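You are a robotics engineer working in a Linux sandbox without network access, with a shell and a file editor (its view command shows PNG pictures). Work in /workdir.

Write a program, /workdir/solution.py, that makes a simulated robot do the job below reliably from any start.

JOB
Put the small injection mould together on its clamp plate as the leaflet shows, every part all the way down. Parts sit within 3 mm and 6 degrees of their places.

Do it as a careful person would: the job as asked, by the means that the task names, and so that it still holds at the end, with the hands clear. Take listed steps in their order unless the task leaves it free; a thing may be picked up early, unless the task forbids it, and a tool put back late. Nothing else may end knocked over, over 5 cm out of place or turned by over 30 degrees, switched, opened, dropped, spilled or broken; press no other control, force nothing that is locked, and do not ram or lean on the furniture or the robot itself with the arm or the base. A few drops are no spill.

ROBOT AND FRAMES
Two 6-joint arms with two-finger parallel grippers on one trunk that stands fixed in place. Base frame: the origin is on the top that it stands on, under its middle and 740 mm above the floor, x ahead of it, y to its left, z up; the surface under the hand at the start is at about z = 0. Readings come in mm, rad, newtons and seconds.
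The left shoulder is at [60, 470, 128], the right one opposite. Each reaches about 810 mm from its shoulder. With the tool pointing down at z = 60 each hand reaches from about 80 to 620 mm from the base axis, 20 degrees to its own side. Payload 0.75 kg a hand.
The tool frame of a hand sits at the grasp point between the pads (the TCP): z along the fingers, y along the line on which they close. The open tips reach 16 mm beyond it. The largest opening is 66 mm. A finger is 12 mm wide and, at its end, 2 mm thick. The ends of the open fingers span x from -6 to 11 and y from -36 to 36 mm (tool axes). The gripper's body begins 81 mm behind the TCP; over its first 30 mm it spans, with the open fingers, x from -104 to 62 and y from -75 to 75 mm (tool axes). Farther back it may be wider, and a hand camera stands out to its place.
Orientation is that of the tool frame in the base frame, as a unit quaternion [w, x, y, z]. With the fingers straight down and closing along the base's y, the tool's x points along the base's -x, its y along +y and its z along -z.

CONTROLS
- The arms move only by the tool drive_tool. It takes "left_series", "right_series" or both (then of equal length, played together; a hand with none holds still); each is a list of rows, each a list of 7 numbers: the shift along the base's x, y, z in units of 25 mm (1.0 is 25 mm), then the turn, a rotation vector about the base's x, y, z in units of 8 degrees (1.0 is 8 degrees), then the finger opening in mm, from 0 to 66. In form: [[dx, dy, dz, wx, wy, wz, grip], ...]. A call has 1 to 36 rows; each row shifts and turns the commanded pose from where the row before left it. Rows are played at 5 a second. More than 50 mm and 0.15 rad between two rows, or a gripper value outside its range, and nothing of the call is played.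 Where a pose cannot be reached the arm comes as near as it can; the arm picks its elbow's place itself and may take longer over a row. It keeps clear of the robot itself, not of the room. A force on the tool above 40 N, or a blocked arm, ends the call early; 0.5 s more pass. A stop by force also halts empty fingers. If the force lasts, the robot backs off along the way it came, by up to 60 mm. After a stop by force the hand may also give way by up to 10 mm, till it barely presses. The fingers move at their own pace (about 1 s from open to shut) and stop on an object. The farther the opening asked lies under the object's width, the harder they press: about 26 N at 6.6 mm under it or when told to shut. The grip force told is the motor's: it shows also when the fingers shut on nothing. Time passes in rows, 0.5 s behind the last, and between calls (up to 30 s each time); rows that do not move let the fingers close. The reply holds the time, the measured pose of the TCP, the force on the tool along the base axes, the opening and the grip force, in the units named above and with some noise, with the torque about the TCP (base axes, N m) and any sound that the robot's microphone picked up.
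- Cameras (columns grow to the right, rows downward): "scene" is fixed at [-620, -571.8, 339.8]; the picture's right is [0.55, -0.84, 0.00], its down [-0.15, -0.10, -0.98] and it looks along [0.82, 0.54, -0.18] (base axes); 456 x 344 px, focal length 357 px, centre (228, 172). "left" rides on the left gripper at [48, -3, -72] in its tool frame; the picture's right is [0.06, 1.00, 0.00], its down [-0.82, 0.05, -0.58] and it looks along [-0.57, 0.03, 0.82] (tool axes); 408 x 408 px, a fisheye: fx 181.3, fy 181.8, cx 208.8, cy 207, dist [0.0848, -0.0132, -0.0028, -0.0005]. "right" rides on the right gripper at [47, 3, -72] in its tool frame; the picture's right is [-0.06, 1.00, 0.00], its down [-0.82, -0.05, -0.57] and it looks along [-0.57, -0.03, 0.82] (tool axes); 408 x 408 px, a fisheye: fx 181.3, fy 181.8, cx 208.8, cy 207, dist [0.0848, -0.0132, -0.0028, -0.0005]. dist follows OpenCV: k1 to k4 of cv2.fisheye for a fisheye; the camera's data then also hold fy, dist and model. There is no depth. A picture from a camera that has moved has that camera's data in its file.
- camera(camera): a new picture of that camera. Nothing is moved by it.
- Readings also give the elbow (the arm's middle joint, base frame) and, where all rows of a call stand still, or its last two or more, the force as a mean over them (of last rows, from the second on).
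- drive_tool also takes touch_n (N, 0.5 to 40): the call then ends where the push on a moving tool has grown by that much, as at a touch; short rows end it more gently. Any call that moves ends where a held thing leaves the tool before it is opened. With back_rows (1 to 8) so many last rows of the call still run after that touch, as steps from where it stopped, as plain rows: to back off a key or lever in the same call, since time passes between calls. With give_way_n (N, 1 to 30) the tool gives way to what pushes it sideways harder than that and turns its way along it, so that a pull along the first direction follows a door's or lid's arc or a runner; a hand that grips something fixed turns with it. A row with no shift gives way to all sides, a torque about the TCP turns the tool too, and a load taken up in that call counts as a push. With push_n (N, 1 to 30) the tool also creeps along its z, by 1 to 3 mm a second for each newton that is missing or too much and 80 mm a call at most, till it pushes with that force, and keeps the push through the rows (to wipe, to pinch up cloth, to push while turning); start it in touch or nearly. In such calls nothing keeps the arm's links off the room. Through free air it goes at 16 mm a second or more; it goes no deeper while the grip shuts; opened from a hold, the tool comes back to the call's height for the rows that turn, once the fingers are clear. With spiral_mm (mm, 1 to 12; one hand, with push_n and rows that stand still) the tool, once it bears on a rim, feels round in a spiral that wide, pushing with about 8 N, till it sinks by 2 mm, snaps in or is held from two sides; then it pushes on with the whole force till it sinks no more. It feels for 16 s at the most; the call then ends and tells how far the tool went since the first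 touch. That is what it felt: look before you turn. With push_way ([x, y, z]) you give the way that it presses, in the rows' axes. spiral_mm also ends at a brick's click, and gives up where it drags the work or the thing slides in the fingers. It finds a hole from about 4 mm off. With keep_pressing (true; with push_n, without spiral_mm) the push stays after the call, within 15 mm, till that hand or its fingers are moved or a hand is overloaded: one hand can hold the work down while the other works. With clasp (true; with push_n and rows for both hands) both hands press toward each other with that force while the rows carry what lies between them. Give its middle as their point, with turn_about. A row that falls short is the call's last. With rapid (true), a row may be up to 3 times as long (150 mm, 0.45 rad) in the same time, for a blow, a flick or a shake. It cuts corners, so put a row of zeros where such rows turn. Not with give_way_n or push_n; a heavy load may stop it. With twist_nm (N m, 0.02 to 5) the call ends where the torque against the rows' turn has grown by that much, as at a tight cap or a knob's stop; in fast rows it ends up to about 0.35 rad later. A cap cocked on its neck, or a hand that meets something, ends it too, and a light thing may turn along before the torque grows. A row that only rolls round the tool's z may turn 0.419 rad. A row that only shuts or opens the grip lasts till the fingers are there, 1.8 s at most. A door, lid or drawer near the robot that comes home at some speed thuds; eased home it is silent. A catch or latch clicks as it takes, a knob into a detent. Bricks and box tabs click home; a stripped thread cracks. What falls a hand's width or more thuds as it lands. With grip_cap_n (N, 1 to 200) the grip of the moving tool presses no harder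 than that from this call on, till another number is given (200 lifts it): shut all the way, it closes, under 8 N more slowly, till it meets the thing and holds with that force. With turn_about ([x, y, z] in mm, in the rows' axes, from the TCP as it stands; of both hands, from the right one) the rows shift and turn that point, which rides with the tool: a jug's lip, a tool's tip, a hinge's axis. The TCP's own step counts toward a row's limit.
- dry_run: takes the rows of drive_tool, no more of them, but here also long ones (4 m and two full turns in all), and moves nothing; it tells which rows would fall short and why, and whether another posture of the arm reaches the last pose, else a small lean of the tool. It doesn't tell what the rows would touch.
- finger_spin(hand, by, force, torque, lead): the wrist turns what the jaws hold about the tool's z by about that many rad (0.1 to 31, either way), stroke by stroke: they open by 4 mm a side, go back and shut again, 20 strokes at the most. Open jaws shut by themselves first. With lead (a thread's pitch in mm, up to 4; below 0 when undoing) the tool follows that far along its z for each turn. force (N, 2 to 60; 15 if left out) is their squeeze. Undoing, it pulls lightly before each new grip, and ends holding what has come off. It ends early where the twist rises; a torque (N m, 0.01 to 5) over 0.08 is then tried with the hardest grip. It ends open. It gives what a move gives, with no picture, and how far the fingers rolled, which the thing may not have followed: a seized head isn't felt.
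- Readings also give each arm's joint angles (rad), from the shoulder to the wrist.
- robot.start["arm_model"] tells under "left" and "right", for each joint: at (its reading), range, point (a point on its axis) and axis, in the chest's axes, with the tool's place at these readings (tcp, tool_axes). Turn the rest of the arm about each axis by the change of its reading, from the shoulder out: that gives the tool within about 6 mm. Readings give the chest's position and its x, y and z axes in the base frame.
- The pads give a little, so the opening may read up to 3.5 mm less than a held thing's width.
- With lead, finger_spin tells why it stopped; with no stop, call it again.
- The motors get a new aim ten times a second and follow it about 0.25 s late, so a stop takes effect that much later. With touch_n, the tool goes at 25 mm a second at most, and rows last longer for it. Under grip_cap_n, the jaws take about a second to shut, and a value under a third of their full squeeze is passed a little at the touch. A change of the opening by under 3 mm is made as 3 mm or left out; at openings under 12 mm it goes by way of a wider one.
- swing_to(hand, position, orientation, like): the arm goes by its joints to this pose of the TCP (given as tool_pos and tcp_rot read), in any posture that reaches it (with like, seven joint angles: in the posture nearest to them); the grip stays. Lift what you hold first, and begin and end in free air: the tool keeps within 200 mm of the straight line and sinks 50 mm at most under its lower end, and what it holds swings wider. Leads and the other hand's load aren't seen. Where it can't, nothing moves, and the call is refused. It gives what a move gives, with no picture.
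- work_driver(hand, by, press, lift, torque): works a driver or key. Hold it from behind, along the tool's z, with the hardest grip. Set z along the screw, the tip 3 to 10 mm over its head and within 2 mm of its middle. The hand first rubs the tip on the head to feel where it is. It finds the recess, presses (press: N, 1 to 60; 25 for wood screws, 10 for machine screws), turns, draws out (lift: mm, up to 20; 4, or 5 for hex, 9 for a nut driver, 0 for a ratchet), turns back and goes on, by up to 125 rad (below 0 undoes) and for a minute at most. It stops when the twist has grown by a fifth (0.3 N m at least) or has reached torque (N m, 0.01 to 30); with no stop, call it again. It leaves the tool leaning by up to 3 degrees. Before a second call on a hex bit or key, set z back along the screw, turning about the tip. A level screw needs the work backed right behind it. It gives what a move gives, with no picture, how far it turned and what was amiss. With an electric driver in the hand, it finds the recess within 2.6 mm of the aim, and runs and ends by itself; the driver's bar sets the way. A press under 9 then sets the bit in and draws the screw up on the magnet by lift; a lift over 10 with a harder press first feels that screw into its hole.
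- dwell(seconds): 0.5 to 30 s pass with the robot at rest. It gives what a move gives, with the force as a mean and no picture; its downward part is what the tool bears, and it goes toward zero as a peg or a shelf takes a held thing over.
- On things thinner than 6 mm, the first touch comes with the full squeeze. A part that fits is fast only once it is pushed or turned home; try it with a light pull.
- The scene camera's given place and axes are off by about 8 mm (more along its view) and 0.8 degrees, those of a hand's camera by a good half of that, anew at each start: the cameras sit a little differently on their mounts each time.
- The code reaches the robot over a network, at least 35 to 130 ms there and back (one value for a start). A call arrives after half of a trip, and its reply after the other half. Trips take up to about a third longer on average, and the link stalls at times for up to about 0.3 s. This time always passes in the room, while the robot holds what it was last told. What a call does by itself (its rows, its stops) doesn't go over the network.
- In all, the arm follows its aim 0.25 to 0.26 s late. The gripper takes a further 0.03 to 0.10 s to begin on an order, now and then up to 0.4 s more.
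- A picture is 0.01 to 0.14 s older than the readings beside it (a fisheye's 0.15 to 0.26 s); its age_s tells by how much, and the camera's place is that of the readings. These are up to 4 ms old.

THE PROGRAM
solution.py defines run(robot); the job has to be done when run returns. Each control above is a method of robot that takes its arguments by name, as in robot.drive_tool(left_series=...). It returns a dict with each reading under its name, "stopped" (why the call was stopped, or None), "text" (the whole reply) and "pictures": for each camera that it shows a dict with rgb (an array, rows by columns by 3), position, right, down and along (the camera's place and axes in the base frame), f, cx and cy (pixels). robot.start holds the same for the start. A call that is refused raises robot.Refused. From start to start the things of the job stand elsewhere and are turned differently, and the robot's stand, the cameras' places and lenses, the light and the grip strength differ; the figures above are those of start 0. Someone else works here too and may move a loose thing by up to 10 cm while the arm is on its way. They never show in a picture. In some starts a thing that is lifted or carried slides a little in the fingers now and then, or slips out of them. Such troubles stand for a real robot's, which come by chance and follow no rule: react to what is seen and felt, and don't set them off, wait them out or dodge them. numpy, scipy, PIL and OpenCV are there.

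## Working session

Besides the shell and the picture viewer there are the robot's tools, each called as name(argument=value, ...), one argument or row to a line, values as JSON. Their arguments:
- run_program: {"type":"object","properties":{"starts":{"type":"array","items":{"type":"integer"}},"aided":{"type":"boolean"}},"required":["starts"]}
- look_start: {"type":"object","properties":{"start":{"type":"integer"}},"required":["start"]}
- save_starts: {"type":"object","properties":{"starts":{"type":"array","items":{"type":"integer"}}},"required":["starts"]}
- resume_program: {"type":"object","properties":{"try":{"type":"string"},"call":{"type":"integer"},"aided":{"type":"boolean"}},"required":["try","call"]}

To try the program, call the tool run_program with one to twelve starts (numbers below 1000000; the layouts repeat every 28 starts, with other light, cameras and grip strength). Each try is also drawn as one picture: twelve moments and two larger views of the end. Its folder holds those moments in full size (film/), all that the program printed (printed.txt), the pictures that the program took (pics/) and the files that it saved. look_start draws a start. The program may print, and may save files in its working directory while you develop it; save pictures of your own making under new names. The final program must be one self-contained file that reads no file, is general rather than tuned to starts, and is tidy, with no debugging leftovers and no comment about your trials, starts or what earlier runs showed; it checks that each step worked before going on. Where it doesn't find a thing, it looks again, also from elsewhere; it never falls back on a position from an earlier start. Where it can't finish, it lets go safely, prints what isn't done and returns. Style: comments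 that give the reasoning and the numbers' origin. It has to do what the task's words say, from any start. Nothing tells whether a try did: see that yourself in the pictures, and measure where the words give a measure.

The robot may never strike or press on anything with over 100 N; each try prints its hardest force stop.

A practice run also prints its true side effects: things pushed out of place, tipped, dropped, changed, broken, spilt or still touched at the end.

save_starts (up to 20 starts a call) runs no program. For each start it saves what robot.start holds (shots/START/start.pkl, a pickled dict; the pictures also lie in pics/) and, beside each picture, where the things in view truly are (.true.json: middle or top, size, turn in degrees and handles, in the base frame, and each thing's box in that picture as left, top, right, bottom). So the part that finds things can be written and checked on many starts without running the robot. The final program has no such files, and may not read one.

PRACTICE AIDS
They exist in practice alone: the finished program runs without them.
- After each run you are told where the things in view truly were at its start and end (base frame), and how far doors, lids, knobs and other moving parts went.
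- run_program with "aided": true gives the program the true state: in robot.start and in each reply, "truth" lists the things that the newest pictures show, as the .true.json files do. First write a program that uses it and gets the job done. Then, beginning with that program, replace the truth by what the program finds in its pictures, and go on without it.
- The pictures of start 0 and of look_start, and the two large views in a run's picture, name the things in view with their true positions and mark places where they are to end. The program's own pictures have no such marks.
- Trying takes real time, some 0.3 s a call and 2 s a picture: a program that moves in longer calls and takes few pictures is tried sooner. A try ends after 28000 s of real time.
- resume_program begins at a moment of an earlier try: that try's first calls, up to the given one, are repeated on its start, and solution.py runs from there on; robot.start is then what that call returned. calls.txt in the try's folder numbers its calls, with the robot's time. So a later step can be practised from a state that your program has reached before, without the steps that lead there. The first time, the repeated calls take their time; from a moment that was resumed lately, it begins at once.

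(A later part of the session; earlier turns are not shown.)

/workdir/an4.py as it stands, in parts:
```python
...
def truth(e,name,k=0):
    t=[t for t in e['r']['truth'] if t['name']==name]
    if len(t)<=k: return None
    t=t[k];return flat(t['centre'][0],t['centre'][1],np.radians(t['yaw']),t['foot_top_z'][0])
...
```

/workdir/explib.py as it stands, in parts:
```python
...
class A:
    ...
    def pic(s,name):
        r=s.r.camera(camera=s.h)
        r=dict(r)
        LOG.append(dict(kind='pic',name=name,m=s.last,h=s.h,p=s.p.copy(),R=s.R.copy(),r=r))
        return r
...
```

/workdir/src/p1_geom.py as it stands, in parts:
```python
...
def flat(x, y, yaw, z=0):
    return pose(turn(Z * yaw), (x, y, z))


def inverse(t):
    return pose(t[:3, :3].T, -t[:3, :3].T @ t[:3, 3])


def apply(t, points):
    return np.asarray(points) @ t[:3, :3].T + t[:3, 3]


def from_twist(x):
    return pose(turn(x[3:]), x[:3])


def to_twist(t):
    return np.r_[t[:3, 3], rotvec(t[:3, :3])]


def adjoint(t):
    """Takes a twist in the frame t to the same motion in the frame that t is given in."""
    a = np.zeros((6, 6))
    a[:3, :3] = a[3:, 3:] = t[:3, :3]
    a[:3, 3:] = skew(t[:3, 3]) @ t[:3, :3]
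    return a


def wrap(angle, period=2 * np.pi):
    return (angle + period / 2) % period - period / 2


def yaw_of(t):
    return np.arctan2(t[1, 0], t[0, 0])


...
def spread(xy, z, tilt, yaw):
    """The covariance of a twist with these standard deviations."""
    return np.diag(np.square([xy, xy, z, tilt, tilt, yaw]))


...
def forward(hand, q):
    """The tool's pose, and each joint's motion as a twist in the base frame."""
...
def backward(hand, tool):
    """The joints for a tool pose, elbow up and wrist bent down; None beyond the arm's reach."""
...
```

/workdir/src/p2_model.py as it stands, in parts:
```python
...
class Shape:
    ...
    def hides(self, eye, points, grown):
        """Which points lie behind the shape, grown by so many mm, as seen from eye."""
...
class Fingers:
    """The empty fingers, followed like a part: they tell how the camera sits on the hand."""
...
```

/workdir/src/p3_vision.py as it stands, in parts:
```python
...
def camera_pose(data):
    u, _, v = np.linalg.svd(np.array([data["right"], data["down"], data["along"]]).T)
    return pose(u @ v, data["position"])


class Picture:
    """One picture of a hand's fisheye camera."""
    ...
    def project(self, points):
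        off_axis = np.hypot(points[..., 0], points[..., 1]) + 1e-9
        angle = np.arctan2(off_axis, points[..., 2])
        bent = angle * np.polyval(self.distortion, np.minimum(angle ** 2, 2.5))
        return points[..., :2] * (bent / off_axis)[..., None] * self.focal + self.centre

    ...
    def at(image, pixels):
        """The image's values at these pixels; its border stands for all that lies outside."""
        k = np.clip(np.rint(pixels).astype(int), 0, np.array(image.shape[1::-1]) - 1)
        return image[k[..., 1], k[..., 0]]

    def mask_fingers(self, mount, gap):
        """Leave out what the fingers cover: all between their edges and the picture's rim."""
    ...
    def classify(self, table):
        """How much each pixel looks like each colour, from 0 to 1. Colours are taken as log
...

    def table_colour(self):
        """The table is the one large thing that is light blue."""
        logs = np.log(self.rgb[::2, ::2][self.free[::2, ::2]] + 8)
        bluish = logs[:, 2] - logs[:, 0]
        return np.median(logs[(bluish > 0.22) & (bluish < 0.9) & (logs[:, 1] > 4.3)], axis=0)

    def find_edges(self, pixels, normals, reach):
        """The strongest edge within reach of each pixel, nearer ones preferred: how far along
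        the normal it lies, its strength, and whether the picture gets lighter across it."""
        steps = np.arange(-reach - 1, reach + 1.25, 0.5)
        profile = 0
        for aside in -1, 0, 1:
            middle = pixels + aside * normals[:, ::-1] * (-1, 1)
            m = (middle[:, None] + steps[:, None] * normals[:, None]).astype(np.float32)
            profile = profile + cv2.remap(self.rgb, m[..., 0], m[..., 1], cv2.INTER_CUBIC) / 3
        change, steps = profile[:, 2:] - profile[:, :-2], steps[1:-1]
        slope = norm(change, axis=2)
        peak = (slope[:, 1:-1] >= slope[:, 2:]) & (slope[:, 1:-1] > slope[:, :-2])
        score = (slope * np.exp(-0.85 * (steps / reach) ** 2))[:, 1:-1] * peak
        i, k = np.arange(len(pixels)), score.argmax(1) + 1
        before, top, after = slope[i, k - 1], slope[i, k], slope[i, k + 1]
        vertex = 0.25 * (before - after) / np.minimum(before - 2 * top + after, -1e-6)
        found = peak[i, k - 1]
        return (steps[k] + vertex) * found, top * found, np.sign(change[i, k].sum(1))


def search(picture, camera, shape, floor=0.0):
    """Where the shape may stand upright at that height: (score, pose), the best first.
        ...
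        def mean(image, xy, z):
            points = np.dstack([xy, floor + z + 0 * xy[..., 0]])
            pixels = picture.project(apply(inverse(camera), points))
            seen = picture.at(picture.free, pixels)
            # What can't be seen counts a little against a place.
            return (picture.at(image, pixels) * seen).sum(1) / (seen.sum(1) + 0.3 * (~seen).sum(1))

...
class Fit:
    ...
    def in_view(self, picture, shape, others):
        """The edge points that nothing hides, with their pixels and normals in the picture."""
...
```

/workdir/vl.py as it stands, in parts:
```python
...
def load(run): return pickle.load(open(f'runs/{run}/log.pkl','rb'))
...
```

```bash
cd /workdir/src; cat > p4_world.py <<'E'

# ---------------------------------------------------------------------------------------------
# What is known: one Kalman filter over the poses of all things and the errors of both arms
# ---------------------------------------------------------------------------------------------

ON_TABLE = spread(0.0, 0.15, 0.001, 0.0)  # how exactly a thing lies flat on what bears it
ANYWHERE = spread(40.0, 0.0, 0.0, 0.5)


class Body:
    """A pose in the frame of a parent: a body, a hand, or the table if there is none."""

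    def __init__(self, world, shape, local=None, parent=None, covariance=np.zeros((6, 6))):
        self.world, self.shape, self.slot = world, shape, world.enrol(self, 6)
        self.put(local, parent, covariance)
        self.lost = local is None

    def put(self, local, parent, covariance):
        self.local, self.parent, self.lost = local, parent, False
        self.world.covariance[self.slot] = self.world.covariance[:, self.slot] = 0
        self.loosen(covariance)

    def loosen(self, covariance):
        self.world.covariance[self.slot, self.slot] += covariance

    def known(self):
        return self.local is not None and (not isinstance(self.parent, Body) or self.parent.known())

    def pose(self):
        return self.parent.pose() @ self.local if self.parent else self.local

    def motion(self):
        """How the body moves, as a twist in the base frame, with each of the filter's states."""
        m = self.parent.motion() if self.parent else np.zeros((6, len(self.world.covariance)))
        m[:, self.slot] = adjoint(self.pose())
        return m

    def correct(self, change):
        if self.local is not None:
            self.local = self.local @ from_twist(change)


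class Hand:
    """Where a hand truly is. Each joint is off its reading by a fixed angle and by a small
    one that changes with posture and load; the camera sits a little off its nominal mount."""
    FIXED, VARYING = 0.035, 0.004

    def __init__(self, world, name, q, camera):
        self.world, self.name, self.q = world, name, q
        self.slot, self.errors, self.q_seen = world.enrol(self, 12), np.zeros(12), q
        world.covariance[self.slot, self.slot] = np.diag(
            [self.FIXED ** 2] * 6 + [self.VARYING ** 2] * 6)
        self.nominal_mount = inverse(forward(name, q)[0]) @ camera
        self.camera = Body(world, None, self.nominal_mount, self, spread(3, 5.5, 0.008, 0.008))
        self.fingers = Body(world, None, np.eye(4), self)
        self.table = None

    def offset(self):
        return self.errors[:6] + self.errors[6:]

    def pose(self, q=None):
        return forward(self.name, (self.q if q is None else q) + self.offset())[0]

    def joints_for(self, tool):
        """The readings at which the tool truly has this pose; None beyond reach."""
        q = backward(self.name, tool)
        return None if q is None else q - self.offset()

    def motion(self):
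        m = np.zeros((6, len(self.world.covariance)))
        m[:, self.slot] = np.tile(forward(self.name, self.q + self.offset())[1], 2)
        return m

    def correct(self, change):
        self.errors += change

    def forget(self, kept):
        """Let the varying errors fade: kept is their correlation with what they were."""
        slot = slice(self.slot.start + 6, self.slot.stop)
        self.errors[6:] *= kept
        self.world.covariance[slot] *= kept
        self.world.covariance[:, slot] *= kept
        self.world.covariance[slot, slot] += np.eye(6) * self.VARYING ** 2 * (1 - kept ** 2)


class World:
    def __init__(self):
        self.covariance, self.members = np.zeros((0, 0)), []
        self.clamp, self.block = Body(self, CLAMP), Body(self, BLOCK)
        loose = [Body(self, s) for s in (CORE, CAVITY, EJECTOR, RING, SPACER, SPACER, INSERT, INSERT)]
        pocketed = [Body(self, shape, place, self.block, spread(0.6, 0.2, 0.02, 0.01))
                    for shape, places in POCKETS.items() for place in places]
        self.bodies = [self.clamp, self.block] + loose + pocketed

    def enrol(self, member, size):
        start = len(self.covariance)
        self.covariance = np.pad(self.covariance, (0, size))
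        self.members.append(member)
        return slice(start, start + size)

    def relative(self, hand, body):
        """The body's pose in the camera's frame, and how its twist follows the states."""
        t = body.pose()
        return (inverse(hand.camera.pose()) @ t,
                adjoint(inverse(t)) @ (body.motion() - hand.camera.motion()))

    def update(self, hand, body, fit):
        """An iterated Kalman update with a fitted pose, which is trusted to 0.1 mm at best."""
        soften = np.linalg.inv(np.eye(6) + fit.info @ spread(0.1, 0.15, 0.0012, 0.001))
        info, pull, total = soften @ fit.info, soften @ fit.pull, np.zeros(len(self.covariance))
        for _ in range(3):
            expected, rows = self.relative(hand, body)
            cross = self.covariance @ rows.T
            gain = cross @ np.linalg.inv(np.eye(6) + info @ rows @ cross)
            change = gain @ (info @ (to_twist(inverse(expected) @ fit.pose) + rows @ total) + pull) - total
            for member in self.members:
                member.correct(change[member.slot])
            total += change
        self.covariance -= gain @ info @ cross.T
        self.covariance = (self.covariance + self.covariance.T) / 2

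    def fit(self, hand, picture, body, slack=0.0, guess=None, reach=None):
        """Fit a body's edges, from its expected pose or a guess; slack widens the prior.
        The fit's surprise is its distance from the expected pose in standard deviations."""
        expected, rows = self.relative(hand, body)
        covariance = rows @ self.covariance @ rows.T + spread(0.3, 0.3, 0.004, 0.004)
        if reach is None:
            doubt = np.sqrt(np.trace(covariance[:3, :3])) * picture.focal[0] / norm(expected[:3, 3])
            reach = min(14, 2.5 + 1.5 * doubt)
        reaches = [r for r in (14, 10, 7, 5, 3.5) if r < reach] + [2.5, 2.0]
        camera = hand.camera.pose()
        others = [(b.shape, inverse(b.pose()) @ camera, 0.4 if b.parent else 1.0)
                  for b in self.bodies if b is not body and b.known() and not b.lost
                  and self.may_hide(b, body, camera[:3, 3])]
        fit = Fit(picture, body.shape, expected if guess is None else guess, expected,
                  4 * covariance + slack, others, [reach] + reaches)
        astray = to_twist(inverse(expected) @ fit.pose)
        if body.shape.round:
            astray[5] = 0
        fit.surprise = np.sqrt(astray @ np.linalg.solve(covariance, astray))
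        return fit

    @staticmethod
    def may_hide(front, back, eye):
        if isinstance(back.shape, Fingers):
            return False
        rays, cones = [], 0
        for b in front, back:
            ray = apply(b.pose(), Z * b.shape.height / 2) - eye
            cones += np.arcsin(min(1, np.hypot(b.shape.radius, b.shape.height / 2) / norm(ray)))
            rays.append(ray / norm(ray))
        return rays[0] @ rays[1] > np.cos(min(np.pi, cones))

    def see(self, hand, data, gap):
        """Take in a picture. Returns the bodies that it confirms."""
        picture = Picture(data)
        q = backward(hand.name, camera_pose(data) @ inverse(hand.nominal_mount))
        hand.q = q + np.rint((hand.q - q) / (2 * np.pi)) * 2 * np.pi
        # Gravity does the same to the arm at any angle of the waist, and nearly so of the last joint.
        hand.forget(np.exp(-norm((hand.q - hand.q_seen) * (0.5, 1.5, 1.5, 1, 1, 0.3)) ** 2 - 0.005))
        hand.q_seen = hand.q
        held = [b for b in self.bodies if b.parent is hand]
        if not held:
            hand.fingers.shape = Fingers(gap)
            fit = self.fit(hand, picture, hand.fingers)
            if fit.support > 0.3 and fit.surprise < 5:
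                fit.info, fit.pull = fit.info / 4, fit.pull / 4  # the same edges, picture by picture
                self.update(hand, hand.fingers, fit)
        picture.mask_fingers(hand.camera.local, gap)
        if hand.table is None:
            hand.table = picture.table_colour()
        picture.classify(hand.table)
        seen = []
        for body in held + [b for b in self.bodies if b not in held]:
            if body.known() and self.follow(hand, picture, body):
                seen.append(body)
        for body in self.bodies:
            if body.lost and body.parent is None and self.discover(hand, picture, body, seen):
                seen.append(body)
        self.picture = picture
        return seen

    def follow(self, hand, picture, body):
        """Confirm a body where it is expected; if it should show well but doesn't, it is lost."""
        if isinstance(body.parent, Hand) and body.parent is not hand:
            return False
        ray = body.pose()[:3, 3] - hand.camera.pose()[:3, 3]
        if body.parent is not hand and (-ray[2] < 0.6 * norm(ray) or norm(ray) > 450):
            return False
        fit = self.fit(hand, picture, body)
        if fit.seen < 16 or fit.share < 0.25:
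            return False
        if fit.support > 0.35 and fit.surprise < 5:
            self.update(hand, body, fit)
            body.lost = False
            return True
        if fit.share > 0.6 and body.parent is None:
            body.lost = True
        return False

    def discover(self, hand, picture, body, seen):
        """Search the picture for a thing that stands on the table, not yet seen or moved."""
        camera = hand.camera.pose()
        taken = [b.pose()[:2, 3] for b in self.bodies if b.known() and b is not body
                 and (b in seen or b.shape is body.shape and not b.lost)]
        for score, place in search(picture, camera, body.shape):
            if score < 0.5 or any(norm(place[:2, 3] - t) < 18 for t in taken):
                continue
            before = body.local
            if body is self.block:
                place = max((place, place @ flat(0, 0, np.pi)),
                            key=lambda t: self.fullness(picture, inverse(camera) @ t))
            elif before is not None and abs(wrap(yaw_of(place) - yaw_of(before))) > np.pi / 2:
                place = place @ flat(0, 0, np.pi)
            if before is not None and norm(place[:2, 3] - before[:2, 3]) < 40:
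                fit = self.fit(hand, picture, body, guess=inverse(camera) @ place, reach=4)
                if fit.support > 0.45 and fit.surprise < 4:
                    self.update(hand, body, fit)
                    body.lost = False
                    return True
            body.put(place, None, ON_TABLE + ANYWHERE)
            fit = self.fit(hand, picture, body, reach=4)
            if fit.support > 0.45 and fit.share > 0.6 and fit.surprise < 5:
                self.update(hand, body, fit)
                return True
            body.put(before, None, ON_TABLE + spread(2, 0, 0, 0.03))
            body.lost = True
        return False

    def fullness(self, picture, block):
        """How well the parts block's contents show with the block turned this way."""
        total = 0
        for body in self.bodies:
            if body.parent is self.block:
                a = np.arange(12) * np.pi / 6
                top = np.c_[6.5 * np.cos(a), 6.5 * np.sin(a), 0 * a + body.shape.height - 2]
                pixels = picture.project(apply(block @ body.local, top))
                look = picture.colours["blue"] if body.shape is SPRING else 0.5 - picture.colours["white"] / 2
                total += picture.at(look, pixels).mean()
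        return total

E
cd ..; cat > dv.py <<'E'
import pickle,sys,time,glob,numpy as np,cv2
src=''.join(open(f).read() for f in sorted(glob.glob('/workdir/src/p[0-9]*.py')))
exec(compile(src,'sol','exec'),globals())
np.set_printoptions(precision=2,suppress=True,linewidth=170)
def unsign(h,q):
    q=np.array(q,float)[[0,1,3,4,5,6]]
    return q*([-1,1,1,-1,1,-1] if h=='left' else 1)
def overlay(w,hand,pic,sc=2,box=None,bodies=None,mask=True):
    im=pic.rgb[:,:,::-1].copy()
    if mask: im[~pic.free]=im[~pic.free]*.8+(0,0,30)
    im=cv2.resize(im.astype(np.uint8),None,fx=sc,fy=sc,interpolation=cv2.INTER_CUBIC)
    cam=hand.camera.pose()
    for b in bodies or w.bodies:
        if not b.known(): continue
        f=Fit.__new__(Fit);f.pose=inverse(cam)@b.pose()
        oth=[(o.shape,inverse(o.pose())@cam,.4) for o in w.bodies if o is not b and o.known() and not o.lost]
        for u in f.in_view(pic,b.shape,oth)[1]: cv2.circle(im,tuple(((u+.5)*sc*16-8).round().astype(int)),11,(0,0,255) if b.lost else (0,255,0),-1,cv2.LINE_AA,4)
    if box: im=im[int(box[1]*sc):int(box[3]*sc),int(box[0]*sc):int(box[2]*sc)]
    return im
def mont(ims,nc,out='/workdir/v/a.png'):
    ims=list(ims)
    while len(ims)%nc: ims.append(ims[0]*0)
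    cv2.imwrite(out,np.vstack([np.hstack(ims[i:i+nc]) for i in range(0,len(ims),nc)]))
def errs(w,truth):
    out=[]
    for b in w.bodies:
        if not b.known(): out.append(b.shape.name[:6]+' ??');continue
        T=b.pose();c=[t for t in truth if t['name'].endswith(b.shape.name)]
        if not c: continue
        t=min(c,key=lambda t:norm(np.array(t['centre'][:2])-T[:2,3]));d=T[:2,3]-t['centre'][:2]
        out.append(f"{b.shape.name[:6]}{'!' if b.lost else ''} {d[0]:.0f},{d[1]:.0f}"+('' if b.shape.round else f",{wrap(yaw_of(T)/DEG-t['yaw'],180 if b.shape is not BLOCK else 360):.0f}"))
    return '; '.join(out)
E
cat > t1.py <<'E'
from dv import *
ims=[]
V='-v' in sys.argv
of=World.fit
def fit(self,hand,pic,body,*a,**k):
    f=of(self,hand,pic,body,*a,**k)
    if V and f.seen>=12: print(f'     {body.shape.name:18s} seen {f.seen:3d} share {f.share:.2f} sup {f.support:.2f} sur {f.surprise:.1f}',k.get('reach',''))
    return f
World.fit=fit
os_=search
import dv
def search2(p,c,s,*a):
    r=os_(p,c,s,*a)
    if V: print('   search',s.name,[(round(x,2),t[:2,3].round().tolist()) for x,t in r if x>.25])
    return r
dv.search=search2
for run in [a for a in sys.argv[1:] if a[0]!='-']:
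    LG=pickle.load(open(f'runs/{run}/log.pkl','rb'));w=World();H={};truth={}
    for e in LG:
        if e['kind']!='pic': continue
        h=e['h'];d=e['r']['pictures'][h];q=unsign(h,e['m'][h+'_joint angles'])
        if h not in H: H[h]=Hand(w,h,q,camera_pose(d))
        H[h].q=q;t0=time.time()
        seen=w.see(H[h],d,e['m'][h+'_finger_gap'])
        for t in e['r']['truth']: truth[t['name'],tuple(t['centre'])]=t
        if V: print(e['name'],f'{time.time()-t0:.1f}s',[b.shape.name[:6] for b in seen],H[h].errors/DEG,to_twist(inverse(H[h].nominal_mount)@H[h].camera.local)*[1,1,1,57,57,57])
        ims.append(overlay(w,H[h],w.picture,1.2,(0,0,408,330)))
    print(run,errs(w,truth.values()))
mont(ims[:16],4)
E
rm -f v/a.png; python t1.py 009_start29 -v 2>&1 | cut -c1-230 | head -150
```

```text
     fingers            seen 140 share 1.00 sup 0.62 sur 2.4 
   search clamp plate [(np.float64(0.97), [138.0, -15.0]), (np.float64(0.47), [3.0, -163.0]), (np.float64(0.36), [-192.0, 127.0]), (np.float64(0.36), [192.0, 183.0])]
     clamp plate        seen 257 share 1.00 sup 0.75 sur 1.2 4
   search parts block [(np.float64(0.82), [214.0, 190.0]), (np.float64(0.5), [-197.0, 102.0]), (np.float64(0.5), [220.0, 214.0]), (np.float64(0.33), [228.0, 247.0])]
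     parts block        seen  99 share 0.97 sup 0.96 sur 1.8 4
   search core plate [(np.float64(0.78), [-1.0, -201.0]), (np.float64(0.65), [212.0, 183.0]), (np.float64(0.47), [222.0, 226.0]), (np.float64(0.47), [-193.0, 105.0])]
     core plate         seen 135 share 1.00 sup 0.76 sur 0.8 4
   search cavity plate [(np.float64(0.97), [34.0, 274.0]), (np.float64(0.42), [17.0, 231.0]), (np.float64(0.26), [32.0, 325.0])]
     cavity plate       seen 141 share 1.00 sup 0.79 sur 0.9 4
   search ejector pin plate [(np.float64(0.34), [110.0, -286.0])]
   search locating ring [(np.float64(1.0), [132.0, 286.0]), (np.float64(0.42), [155.0, -182.0]), (np.float64(0.37), [216.0, -293.0]), (np.float64(0.34), [240.0, -340.0])]
     locating ring      seen  48 share 1.00 sup 0.99 sur 2.6 4
   search spacer block [(np.float64(0.72), [222.0, -281.0]), (np.float64(0.61), [203.0, -258.0]), (np.float64(0.58), [137.0, -167.0]), (np.float64(0.53), [214.0, -229.0])]
     spacer block       seen  87 share 1.00 sup 0.65 sur 1.8 4
   search spacer block [(np.float64(0.72), [222.0, -280.0]), (np.float64(0.64), [233.0, -264.0]), (np.float64(0.61), [203.0, -257.0]), (np.float64(0.53), [214.0, -229.0])]
     spacer block       seen  60 share 0.80 sup 0.38 sur 0.5 4
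     spacer block       seen  54 share 0.76 sup 0.28 sur 0.8 4
     spacer block       seen  78 share 1.00 sup 0.15 sur 1.0 4
   search core insert [(np.float64(0.72), [143.0, 219.0]), (np.float64(0.48), [46.0, 76.0])]
     core insert        seen  75 share 1.00 sup 0.83 sur 0.6 4
   search core insert [(np.float64(0.68), [143.0, 219.0]), (np.float64(0.52), [42.0, 78.0])]
     core insert        seen  88 share 1.00 sup 0.63 sur 0.7 4
l0 0.8s ['clamp ', 'parts ', 'core p', 'cavity', 'locati', 'spacer', 'core i', 'core i'] [-0.15 -0.26  0.2   0.53 -1.43  0.1  -0.   -0.    0.    0.01 -0.02  0.  ] [ 2.72 -0.94 -8.12  0.47  0.31 -0.29]
     fingers            seen 140 share 1.00 sup 0.66 sur 1.2 
     clamp plate        seen 251 share 1.00 sup 0.79 sur 4.1 
     parts block        seen  94 share 0.96 sup 0.81 sur 2.5 
     cavity plate       seen  55 share 0.41 sup 0.72 sur 1.8 
     core insert        seen  92 share 1.00 sup 0.70 sur 0.6 
     core insert        seen  90 share 1.00 sup 0.69 sur 1.8 
     return spring      seen  50 share 0.76 sup 0.63 sur 1.0 
     return spring      seen  74 share 0.71 sup 0.60 sur 3.4 
     sprue bush         seen  56 share 1.00 sup 0.80 sur 3.7 
   search ejector pin plate [(np.float64(0.7), [123.0, -289.0]), (np.float64(0.33), [139.0, -316.0]), (np.float64(0.26), [104.0, -252.0])]
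     ejector pin plate  seen 162 share 1.00 sup 0.83 sur 1.6 4
   search spacer block [(np.float64(0.98), [145.0, -168.0]), (np.float64(0.91), [231.0, -281.0]), (np.float64(0.61), [243.0, -268.0]), (np.float64(0.54), [226.0, -244.0])]
     spacer block       seen  71 share 0.85 sup 0.98 sur 1.2 4
l1 0.3s ['clamp ', 'parts ', 'cavity', 'core i', 'core i', 'return', 'return', 'sprue ', 'ejecto', 'spacer'] [-0.04  0.25 -0.09  0.4  -1.65 -0.77 -0.06  0.05 -0.03  0.01 -0.06  0.03] [ 2.63 -0.67 -8.32  0.59  0.36 -0.32]
     fingers            seen 140 share 1.00 sup 0.56 sur 0.4 
     clamp plate        seen 322 share 0.85 sup 0.65 sur 2.7 
     spacer block       seen  96 share 1.00 sup 0.92 sur 1.7 
l2 0.1s ['clamp ', 'spacer'] [ 0.06  0.28 -0.18  0.6  -1.69 -0.17 -0.07 -0.04 -0.06  0.08 -0.04  0.09] [ 2.86 -0.68 -8.29  0.59  0.23 -0.34]
     fingers            seen 140 share 1.00 sup 0.55 sur 1.1 
     clamp plate        seen 326 share 1.00 sup 0.06 sur 7.4 
     parts block        seen 131 share 0.89 sup 0.99 sur 1.0 
     cavity plate       seen 149 share 0.74 sup 0.96 sur 1.5 
     locating ring      seen 100 share 1.00 sup 0.72 sur 1.6 
     core insert        seen  71 share 1.00 sup 0.86 sur 2.8 
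     core insert        seen  16 share 0.18 sup 0.97 sur 0.6 
     return spring      seen  39 share 0.37 sup 0.72 sur 2.8 
     return spring      seen  72 share 0.69 sup 0.86 sur 3.8 
     sprue bush         seen  56 share 1.00 sup 0.75 sur 4.7 
   search clamp plate [(np.float64(0.5), [234.0, -45.0]), (np.float64(0.35), [229.0, 168.0]), (np.float64(0.26), [249.0, 26.0])]
     clamp plate        seen 218 share 0.72 sup 0.18 sur 1.5 4
l3 0.2s ['parts ', 'cavity', 'locati', 'core i', 'return', 'return', 'sprue '] [-0.29  0.32 -0.15  0.55 -1.78 -0.34  0.05  0.01  0.09 -0.03 -0.01  0.08] [ 2.84 -0.6  -8.32  0.64  0.24 -0.32]
     fingers            seen 140 share 1.00 sup 0.60 sur 1.2 
     clamp plate        seen 299 share 1.00 sup 0.16 sur 17.1 
     core plate         seen 160 share 0.88 sup 0.17 sur 7.0 
     ejector pin plate  seen 229 share 1.00 sup 0.19 sur 11.4 
     spacer block       seen  66 share 1.00 sup 0.43 sur 13.7 
     spacer block       seen  84 share 1.00 sup 0.72 sur 2.1 
   search clamp plate [(np.float64(0.54), [-1.0, -186.0]), (np.float64(0.47), [248.0, 15.0]), (np.float64(0.35), [209.0, 223.0]), (np.float64(0.29), [-144.0, -231.0])]
     clamp plate        seen 235 share 0.87 sup 0.28 sur 2.9 4
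   search core plate [(np.float64(0.93), [10.0, -201.0]), (np.float64(0.59), [220.0, 205.0]), (np.float64(0.41), [221.0, 53.0]), (np.float64(0.38), [0.0, -158.0])]
     core plate         seen 182 share 0.97 sup 0.69 sur 2.0 4
   search ejector pin plate [(np.float64(0.95), [124.0, -289.0]), (np.float64(0.41), [139.0, -314.0]), (np.float64(0.34), [107.0, -256.0])]
     ejector pin plate  seen 115 share 1.00 sup 0.94 sur 0.8 4
   search spacer block [(np.float64(1.0), [147.0, -172.0]), (np.float64(0.96), [234.0, -284.0]), (np.float64(0.68), [139.0, 213.0]), (np.float64(0.49), [124.0, 224.0])]
     spacer block       seen  99 share 1.00 sup 0.83 sur 11.6 4
     spacer block       seen  99 share 1.00 sup 0.89 sur 1.6 4
r0 0.5s ['spacer', 'core p', 'ejecto', 'spacer'] [-1.13 -0.33  0.89  2.64 -2.6   1.03 -0.01 -0.    0.01  0.03 -0.03  0.01] [ 2.31  0.2  -1.21  0.02 -0.2  -0.16]
     fingers            seen 140 share 1.00 sup 0.66 sur 1.7 
     clamp plate        seen 238 share 1.00 sup 0.17 sur 7.2 
     core plate         seen 110 share 0.65 sup 0.87 sur 1.5 
     spacer block       seen  72 share 1.00 sup 0.99 sur 1.2 
     core insert        seen  26 share 0.30 sup 0.71 sur 1.8 
     return spring      seen  72 share 0.69 sup 0.66 sur 1.5 
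     return spring      seen  73 share 0.70 sup 0.69 sur 2.0 
   search clamp plate [(np.float64(0.43), [255.0, 38.0]), (np.float64(0.41), [233.0, -66.0]), (np.float64(0.36), [209.0, 224.0]), (np.float64(0.34), [24.0, -209.0])]
r1 0.2s ['core p', 'spacer', 'core i', 'return', 'return'] [-0.54 -0.47  0.91  2.4  -2.6   1.54  0.02 -0.03  0.02 -0.09 -0.02  0.02] [ 2.41 -0.02 -0.86 -0.02 -0.25 -0.14]
     fingers            seen 140 share 1.00 sup 0.58 sur 1.7 
     clamp plate        seen 207 share 0.60 sup 0.03 sur 4.1 
     parts block        seen  68 share 0.67 sup 0.91 sur 2.4 
     return spring      seen  72 share 0.69 sup 0.79 sur 2.7 
     return spring      seen  68 share 0.65 sup 0.70 sur 2.2 
   search clamp plate [(np.float64(0.51), [253.0, 21.0]), (np.float64(0.36), [141.0, 193.0]), (np.float64(0.3), [232.0, -40.0]), (np.float64(0.28), [222.0, 86.0])]
     clamp plate        seen 302 share 0.98 sup 0.35 sur 3.4 4
r2 0.2s ['parts ', 'return', 'return'] [-0.85 -0.39  0.72  2.36 -2.47  1.15 -0.06 -0.1  -0.04 -0.13 -0.01  0.09] [ 2.47 -0.16 -0.7  -0.07 -0.3  -0.15]
     fingers            seen 140 share 1.00 sup 0.62 sur 1.1 
     clamp plate        seen 349 share 1.00 sup 0.16 sur 10.8 
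     core plate         seen 254 share 1.00 sup 0.94 sur 0.9 
     ejector pin plate  seen 206 share 0.78 sup 0.92 sur 2.5 
     spacer block       seen  90 share 0.75 sup 0.54 sur 2.5 
     spacer block       seen 121 share 1.00 sup 0.93 sur 2.1 
   search clamp plate [(np.float64(0.58), [236.0, -7.0]), (np.float64(0.49), [14.0, -183.0]), (np.float64(0.29), [191.0, 150.0])]
     clamp plate        seen 271 share 0.70 sup 0.37 sur 1.0 4
r3 0.2s ['core p', 'ejecto', 'spacer', 'spacer'] [-0.88 -0.26  0.53  2.42 -2.35  1.12 -0.06  0.09 -0.03  0.02 -0.06 -0.03] [ 2.45 -0.2  -0.58 -0.05 -0.29 -0.15]
009_start29 clamp ! 1,1,-1; parts  7,3,0; core p 7,2,1; cavity 6,3,-0; ejecto 7,2,-0; locati 7,3; spacer 7,2,0; spacer 7,2,1; core i 7,3; core i 7,2; return 7,3; return 6,3; sprue  8,4
```

View /workdir/v/a.png

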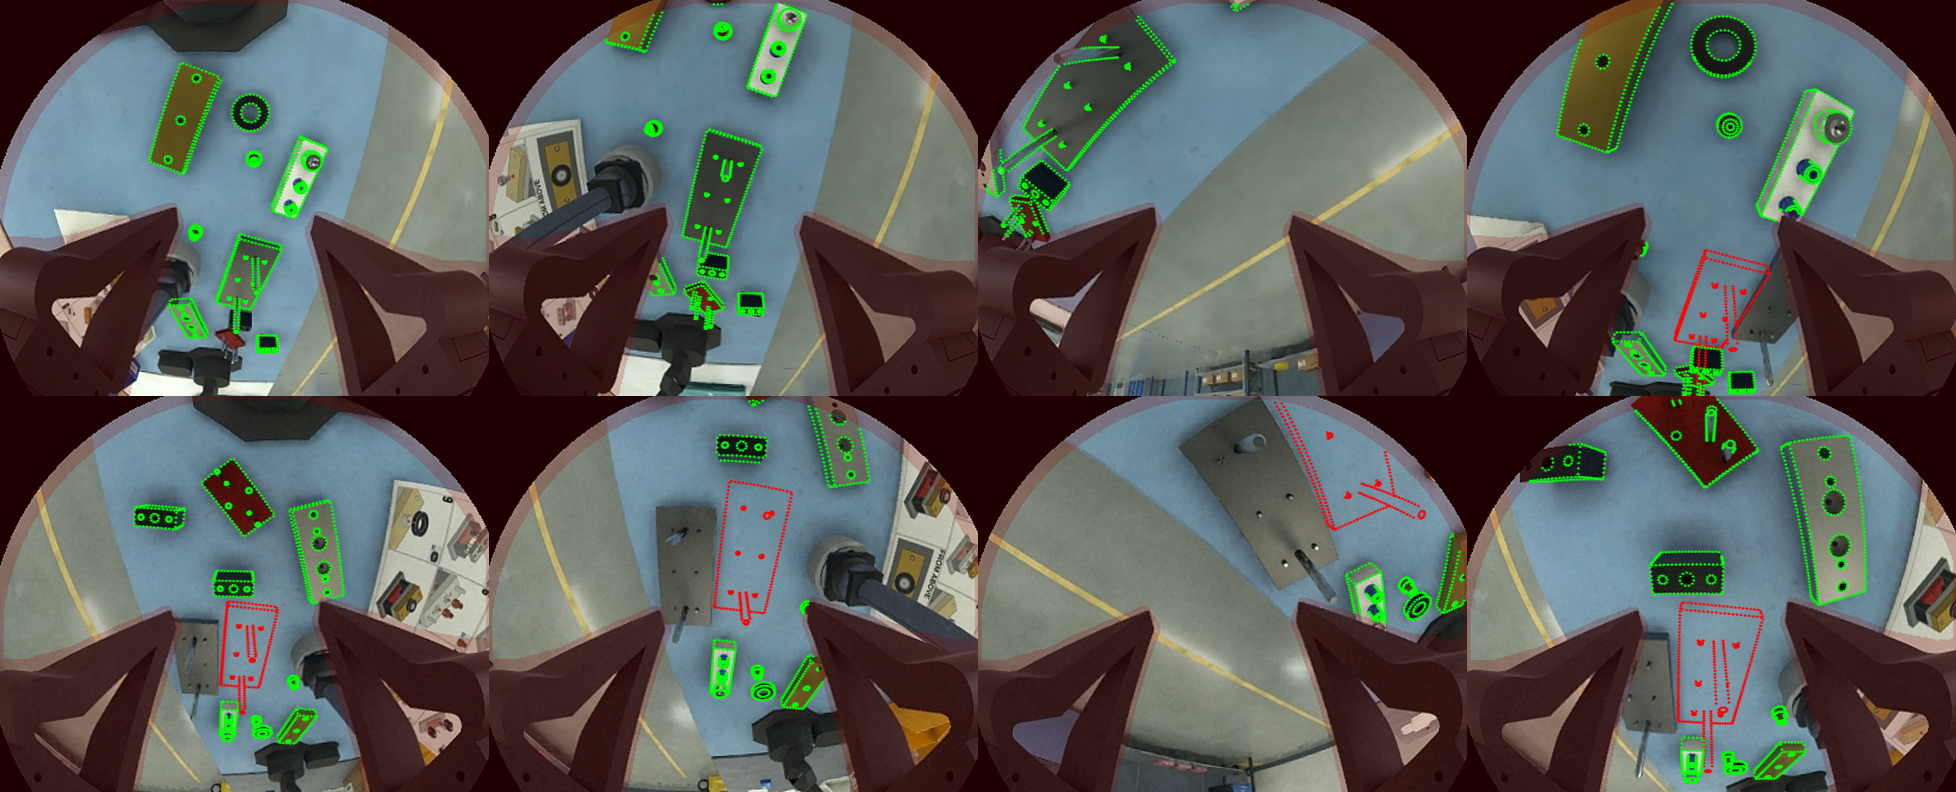

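```bash
cd /workdir; cat > t2.py <<'E'
from dv import *
import collections
S=collections.defaultdict(list)
for run in sys.argv[1:]:
    LG=pickle.load(open(f'runs/{run}/log.pkl','rb'));w=World();H={};truth={}
    for e in LG:
        if e['kind']=='move': last=e['r']
        if e['kind']!='pic': continue
        e.setdefault('m',last)
        h=e['h'];d=e['r']['pictures'][h];q=unsign(h,e['m'][h+'_joint angles'])
        if h not in H: H[h]=Hand(w,h,q,camera_pose(d))
        H[h].q=q
        seen=w.see(H[h],d,e['m'][h+'_finger_gap']);pic=w.picture
        for t in e['r']['truth']: truth[t['name'],tuple(t['centre'])]=t
        L=np.log(cv2.GaussianBlur(pic.rgb,(0,0),.8)+8)-H[h].table
        F=np.dstack([L[...,0]-L[...,2],L[...,1]-(L[...,0]+L[...,2])/2,L[...,1]])
        for b in seen:
            l,wd,z=b.shape.outline
            if b.shape.round:
                a=np.arange(16)*np.pi/8;r=.75*l/2;P=np.c_[r*np.cos(a),r*np.sin(a),0*a+z];O=np.c_[(l/2+5)*np.cos(a),(l/2+5)*np.sin(a),0*a]
            else:
                P=np.array([(x*l,y*wd,z) for x in np.linspace(-.4,.4,7) for y in (-.3,.3)]);O=np.array([(x*l,y*(wd/2+6),0) for x in np.linspace(-.4,.4,7) for y in (-1,1)])
            T=inverse(H[h].camera.pose())@b.pose()
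            u=pic.project(apply(T,P));k=pic.at(pic.free,u)
            if k.sum()>4: S[b.shape.name].append(np.median(pic.at(F,u)[k],0))
            u=pic.project(apply(T,O));k=pic.at(pic.free,u)&~b.shape.hides(inverse(T)[:3,3],O,2)
            if k.sum()>4 and b.parent is None: S['table'].append(np.median(pic.at(F,u)[k],0))
    print(run,errs(w,truth.values()),[np.exp(h.table).round() for h in H.values()])
for n,v in S.items(): print(f'{n:18s}',len(v),*np.percentile(v,[0,5,50,95,100],axis=0).T)
E
python t2.py 009_start{28,29,30,31,33,36,37,39} 005_start0 006_start0 007_start0
```

```text
009_start28 clamp  -2,1,-0; parts  ??; core p -4,1,0; cavity -1,0,-0; ejecto -3,1,1; locati -1,-1; spacer -3,1,0; spacer -3,1,0; core i -2,0; core i -2,0; return ??; return ??; sprue  ?? [array([125., 150., 157.], dtype=float32), array([ 79., 111., 106.], dtype=float32)]
009_start29 clamp ! 1,1,-1; parts  7,3,0; core p 7,2,1; cavity 6,3,-0; ejecto 7,2,-0; locati 7,3; spacer 7,2,0; spacer 7,2,1; core i 7,3; core i 7,2; return 7,3; return 6,3; sprue  8,4 [array([126., 161., 179.], dtype=float32), array([114., 144., 160.], dtype=float32)]
009_start30 clamp  2,-0,-1; parts  6,-1,-0; core p -0,1,-1; cavity 5,1,-1; ejecto -3,-1,-1; locati 7,0; spacer! 0,-2,-0; spacer -1,-2,-1; core i 4,1; core i 5,1; return 4,-1; return 5,-2; sprue  7,-1 [array([111., 138., 153.], dtype=float32), array([117., 145., 165.], dtype=float32)]
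009_start31 clamp  1,3,1; parts  4,3,1; core p -1,5,1; cavity 6,5,1; ejecto -2,3,1; locati 6,3; spacer -2,1,1; spacer -1,0,1; core i 3,4; core i 4,3; return 4,2; return 5,3; sprue  5,2 [array([137., 168., 181.], dtype=float32), array([125., 161., 179.], dtype=float32)]
009_start33 clamp  4,-0,1; parts  6,-2,1; core p 2,1,1; cavity 8,0,1; ejecto 1,0,1; locati 8,-2; spacer 2,-2,1; spacer 4,-1,0; core i 7,-1; core i 7,-1; return 5,-1; return 5,-0; sprue  7,-2 [array([126., 151., 166.], dtype=float32), array([156., 186., 203.], dtype=float32)]
009_start36 clamp  5,-0,0; parts  3,0,180; core p 7,-0,-1; cavity 5,-1,-1; ejecto 7,1,-0; locati 3,-1; spacer 6,1,-0; spacer 5,2,-0; core i 5,-1; core i 3,-0; return 12,-45; return 5,-7; sprue  -10,75 [array([109., 137., 152.], dtype=float32), array([116., 137., 149.], dtype=float32)]
009_start37 clamp  18,3,-2; parts  11,7,-2; core p 30,0,-3; cavity 10,0,-2; ejecto 27,7,-2; locati 6,4; spacer 27,13,2; spacer ??; core i 13,4; core i 10,3; return 13,7; return 11,7; sprue  10,7 [array([107., 137., 150.], dtype=float32), array([131., 159., 174.], dtype=float32)]
009_start39 clamp  -1,-7,1; parts  -6,-6,1; core p 6,-6,1; cavity ??; ejecto 3,-9,1; locati -7,-17; spacer -0,-4,1; spacer 3,-5,2; core i -6,-13; core i ??; return -4,-7; return -5,-6; sprue  -7,-6 [array([ 75., 108., 111.], dtype=float32), array([136., 163., 172.], dtype=float32)]
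005_start0 clamp  -5,2,-0; parts  -5,0,0; core p -6,-2,-2; cavity -4,1,-0; ejecto -2,-0,-1; locati -4,0; spacer -6,2,0; spacer -5,2,-0; core i -4,1; core i -4,1; return -5,1; return -4,1; sprue  -5,1 [array([102., 126., 135.], dtype=float32), array([119., 143., 154.], dtype=float32)]
006_start0 clamp  -17,-1,-2; parts  -22,2,-1; core p -9,-3,-2; cavity -23,-4,-2; ejecto -10,-0,-1; locati -25,-0; spacer -14,3,-2; spacer -9,4,-2; core i -21,2; core i -23,1; return -21,3; return -22,3; sprue  -25,4 [array([ 91., 112., 120.], dtype=float32)]
007_start0 clamp  1,-1,-1; parts  -1,-0,-0; core p 5,-0,-1; cavity -1,-2,-1; ejecto 4,1,-0; locati -2,-1; spacer 2,2,-1; spacer ??; core i -1,0; core i -1,-0; return 0,-1; return -1,1; sprue  -1,1 [array([125., 152., 165.], dtype=float32)]
clamp plate        101 [0.37 0.39 0.42 0.49 0.52] [-0.16 -0.02 -0.01  0.    0.01] [-0.92 -0.85 -0.49 -0.22 -0.13]
table              460 [-0.04 -0.03  0.    0.08  0.37] [-0.15 -0.03 -0.01  0.    0.01] [-0.68 -0.41 -0.21 -0.01  0.27]
core plate         40 [0.24 0.43 0.47 0.53 0.54] [-0.02 -0.    0.    0.02  0.02] [-0.42 -0.41 -0.15  0.03  0.11]
cavity plate       41 [1.24 1.29 1.4  1.49 1.53] [0.14 0.22 0.28 0.29 0.3 ] [-0.66 -0.62 -0.4  -0.08 -0.03]
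ejector pin plate  46 [1.57 1.63 1.87 1.96 1.98] [-0.57 -0.55 -0.52 -0.47 -0.46] [-2.1  -1.97 -1.65 -1.26 -1.09]
locating ring      40 [0.03 0.11 0.35 0.47 0.58] [-0.16 -0.16 -0.02 -0.   -0.  ] [-1.76 -1.72 -1.47 -1.02 -0.87]
spacer block       69 [0.13 0.26 0.32 0.39 0.44] [-0.04 -0.03 -0.02 -0.    0.  ] [-1.78 -1.72 -1.48 -1.08 -0.91]
core insert        108 [0.47 0.6  1.06 1.38 1.59] [-0.25 -0.15 -0.06 -0.03  0.02] [-1.65 -1.51 -1.05 -0.54 -0.04]
parts block        32 [0.33 0.37 0.4  0.42 0.42] [-0.03 -0.02 -0.01 -0.01 -0.01] [0.14 0.16 0.3  0.44 0.48]
return spring      42 [-0.8  -0.78 -0.37 -0.    0.4 ] [-0.11 -0.1  -0.08 -0.06 -0.  ] [-0.82 -0.64 -0.46 -0.18 -0.06]
sprue bush         14 [0.05 0.17 0.39 0.43 0.45] [-0.05 -0.03 -0.    0.01  0.01] [-0.97 -0.83 -0.42  0.1   0.25]
```

```bash
cd /workdir; python - <<'E'
import re
s=open('src/p3_vision.py').read()
old=s[s.index('    def table_colour(self):'):s.index('    def find_edges')]
new='''    def table_colour(self, camera):
        """The log colour of the table, which fills most of the ground between the arms."""
        ground = np.array(list(itertools.product(range(40, 240, 5), range(-380, 380, 5), [0])))
        pixels = self.project(apply(inverse(camera), ground))
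        logs = np.log(self.at(self.rgb, pixels)[self.at(self.free, pixels)] + 8)
        bluish = logs[:, 2] - logs[:, 0]
        return np.median(logs[np.abs(bluish - np.percentile(bluish, 70)) < 0.06], axis=0)

'''
s=s.replace(old,new);open('src/p3_vision.py','w').write(s)
s=open('src/p4_world.py').read()
s=s.replace('picture.table_colour()','picture.table_colour(hand.camera.pose())');open('src/p4_world.py','w').write(s)
E
cat > t3.py <<'E'
from dv import *
LG=pickle.load(open(f'runs/{sys.argv[1]}/log.pkl','rb'));w=World();H={};ims=[]
for e in LG:
    if e['kind']!='pic': continue
    h=e['h'];d=e['r']['pictures'][h];q=unsign(h,e['m'][h+'_joint angles'])
    if h not in H: H[h]=Hand(w,h,q,camera_pose(d))
    H[h].q=q
    seen=w.see(H[h],d,e['m'][h+'_finger_gap']);pic=w.picture
    if e['name'] in sys.argv[2:]:
        c=pic.colours;ims+=[overlay(w,H[h],pic,1.2),cv2.resize((np.dstack([c['table'],c['grey'],c['black']])*255).astype(np.uint8),None,fx=1.2,fy=1.2)]
        print([(round(x,2),t[:2,3].round().tolist(),round(yaw_of(t)/DEG)) for x,t in search(pic,H[h].camera.pose(),CLAMP)])
mont(ims,4)
E
rm -f v/a.png; python t3.py 009_start29 r1 r2
```

```text
[(np.float64(0.41), [233.0, -67.0], 78), (np.float64(0.41), [252.0, 27.0], 80), (np.float64(0.36), [209.0, 226.0], 76), (np.float64(0.33), [23.0, -210.0], 104)]
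[(np.float64(0.51), [250.0, 21.0], 78), (np.float64(0.31), [233.0, -63.0], 78), (np.float64(0.24), [226.0, 81.0], 136), (np.float64(0.18), [213.0, 170.0], 158)]
```

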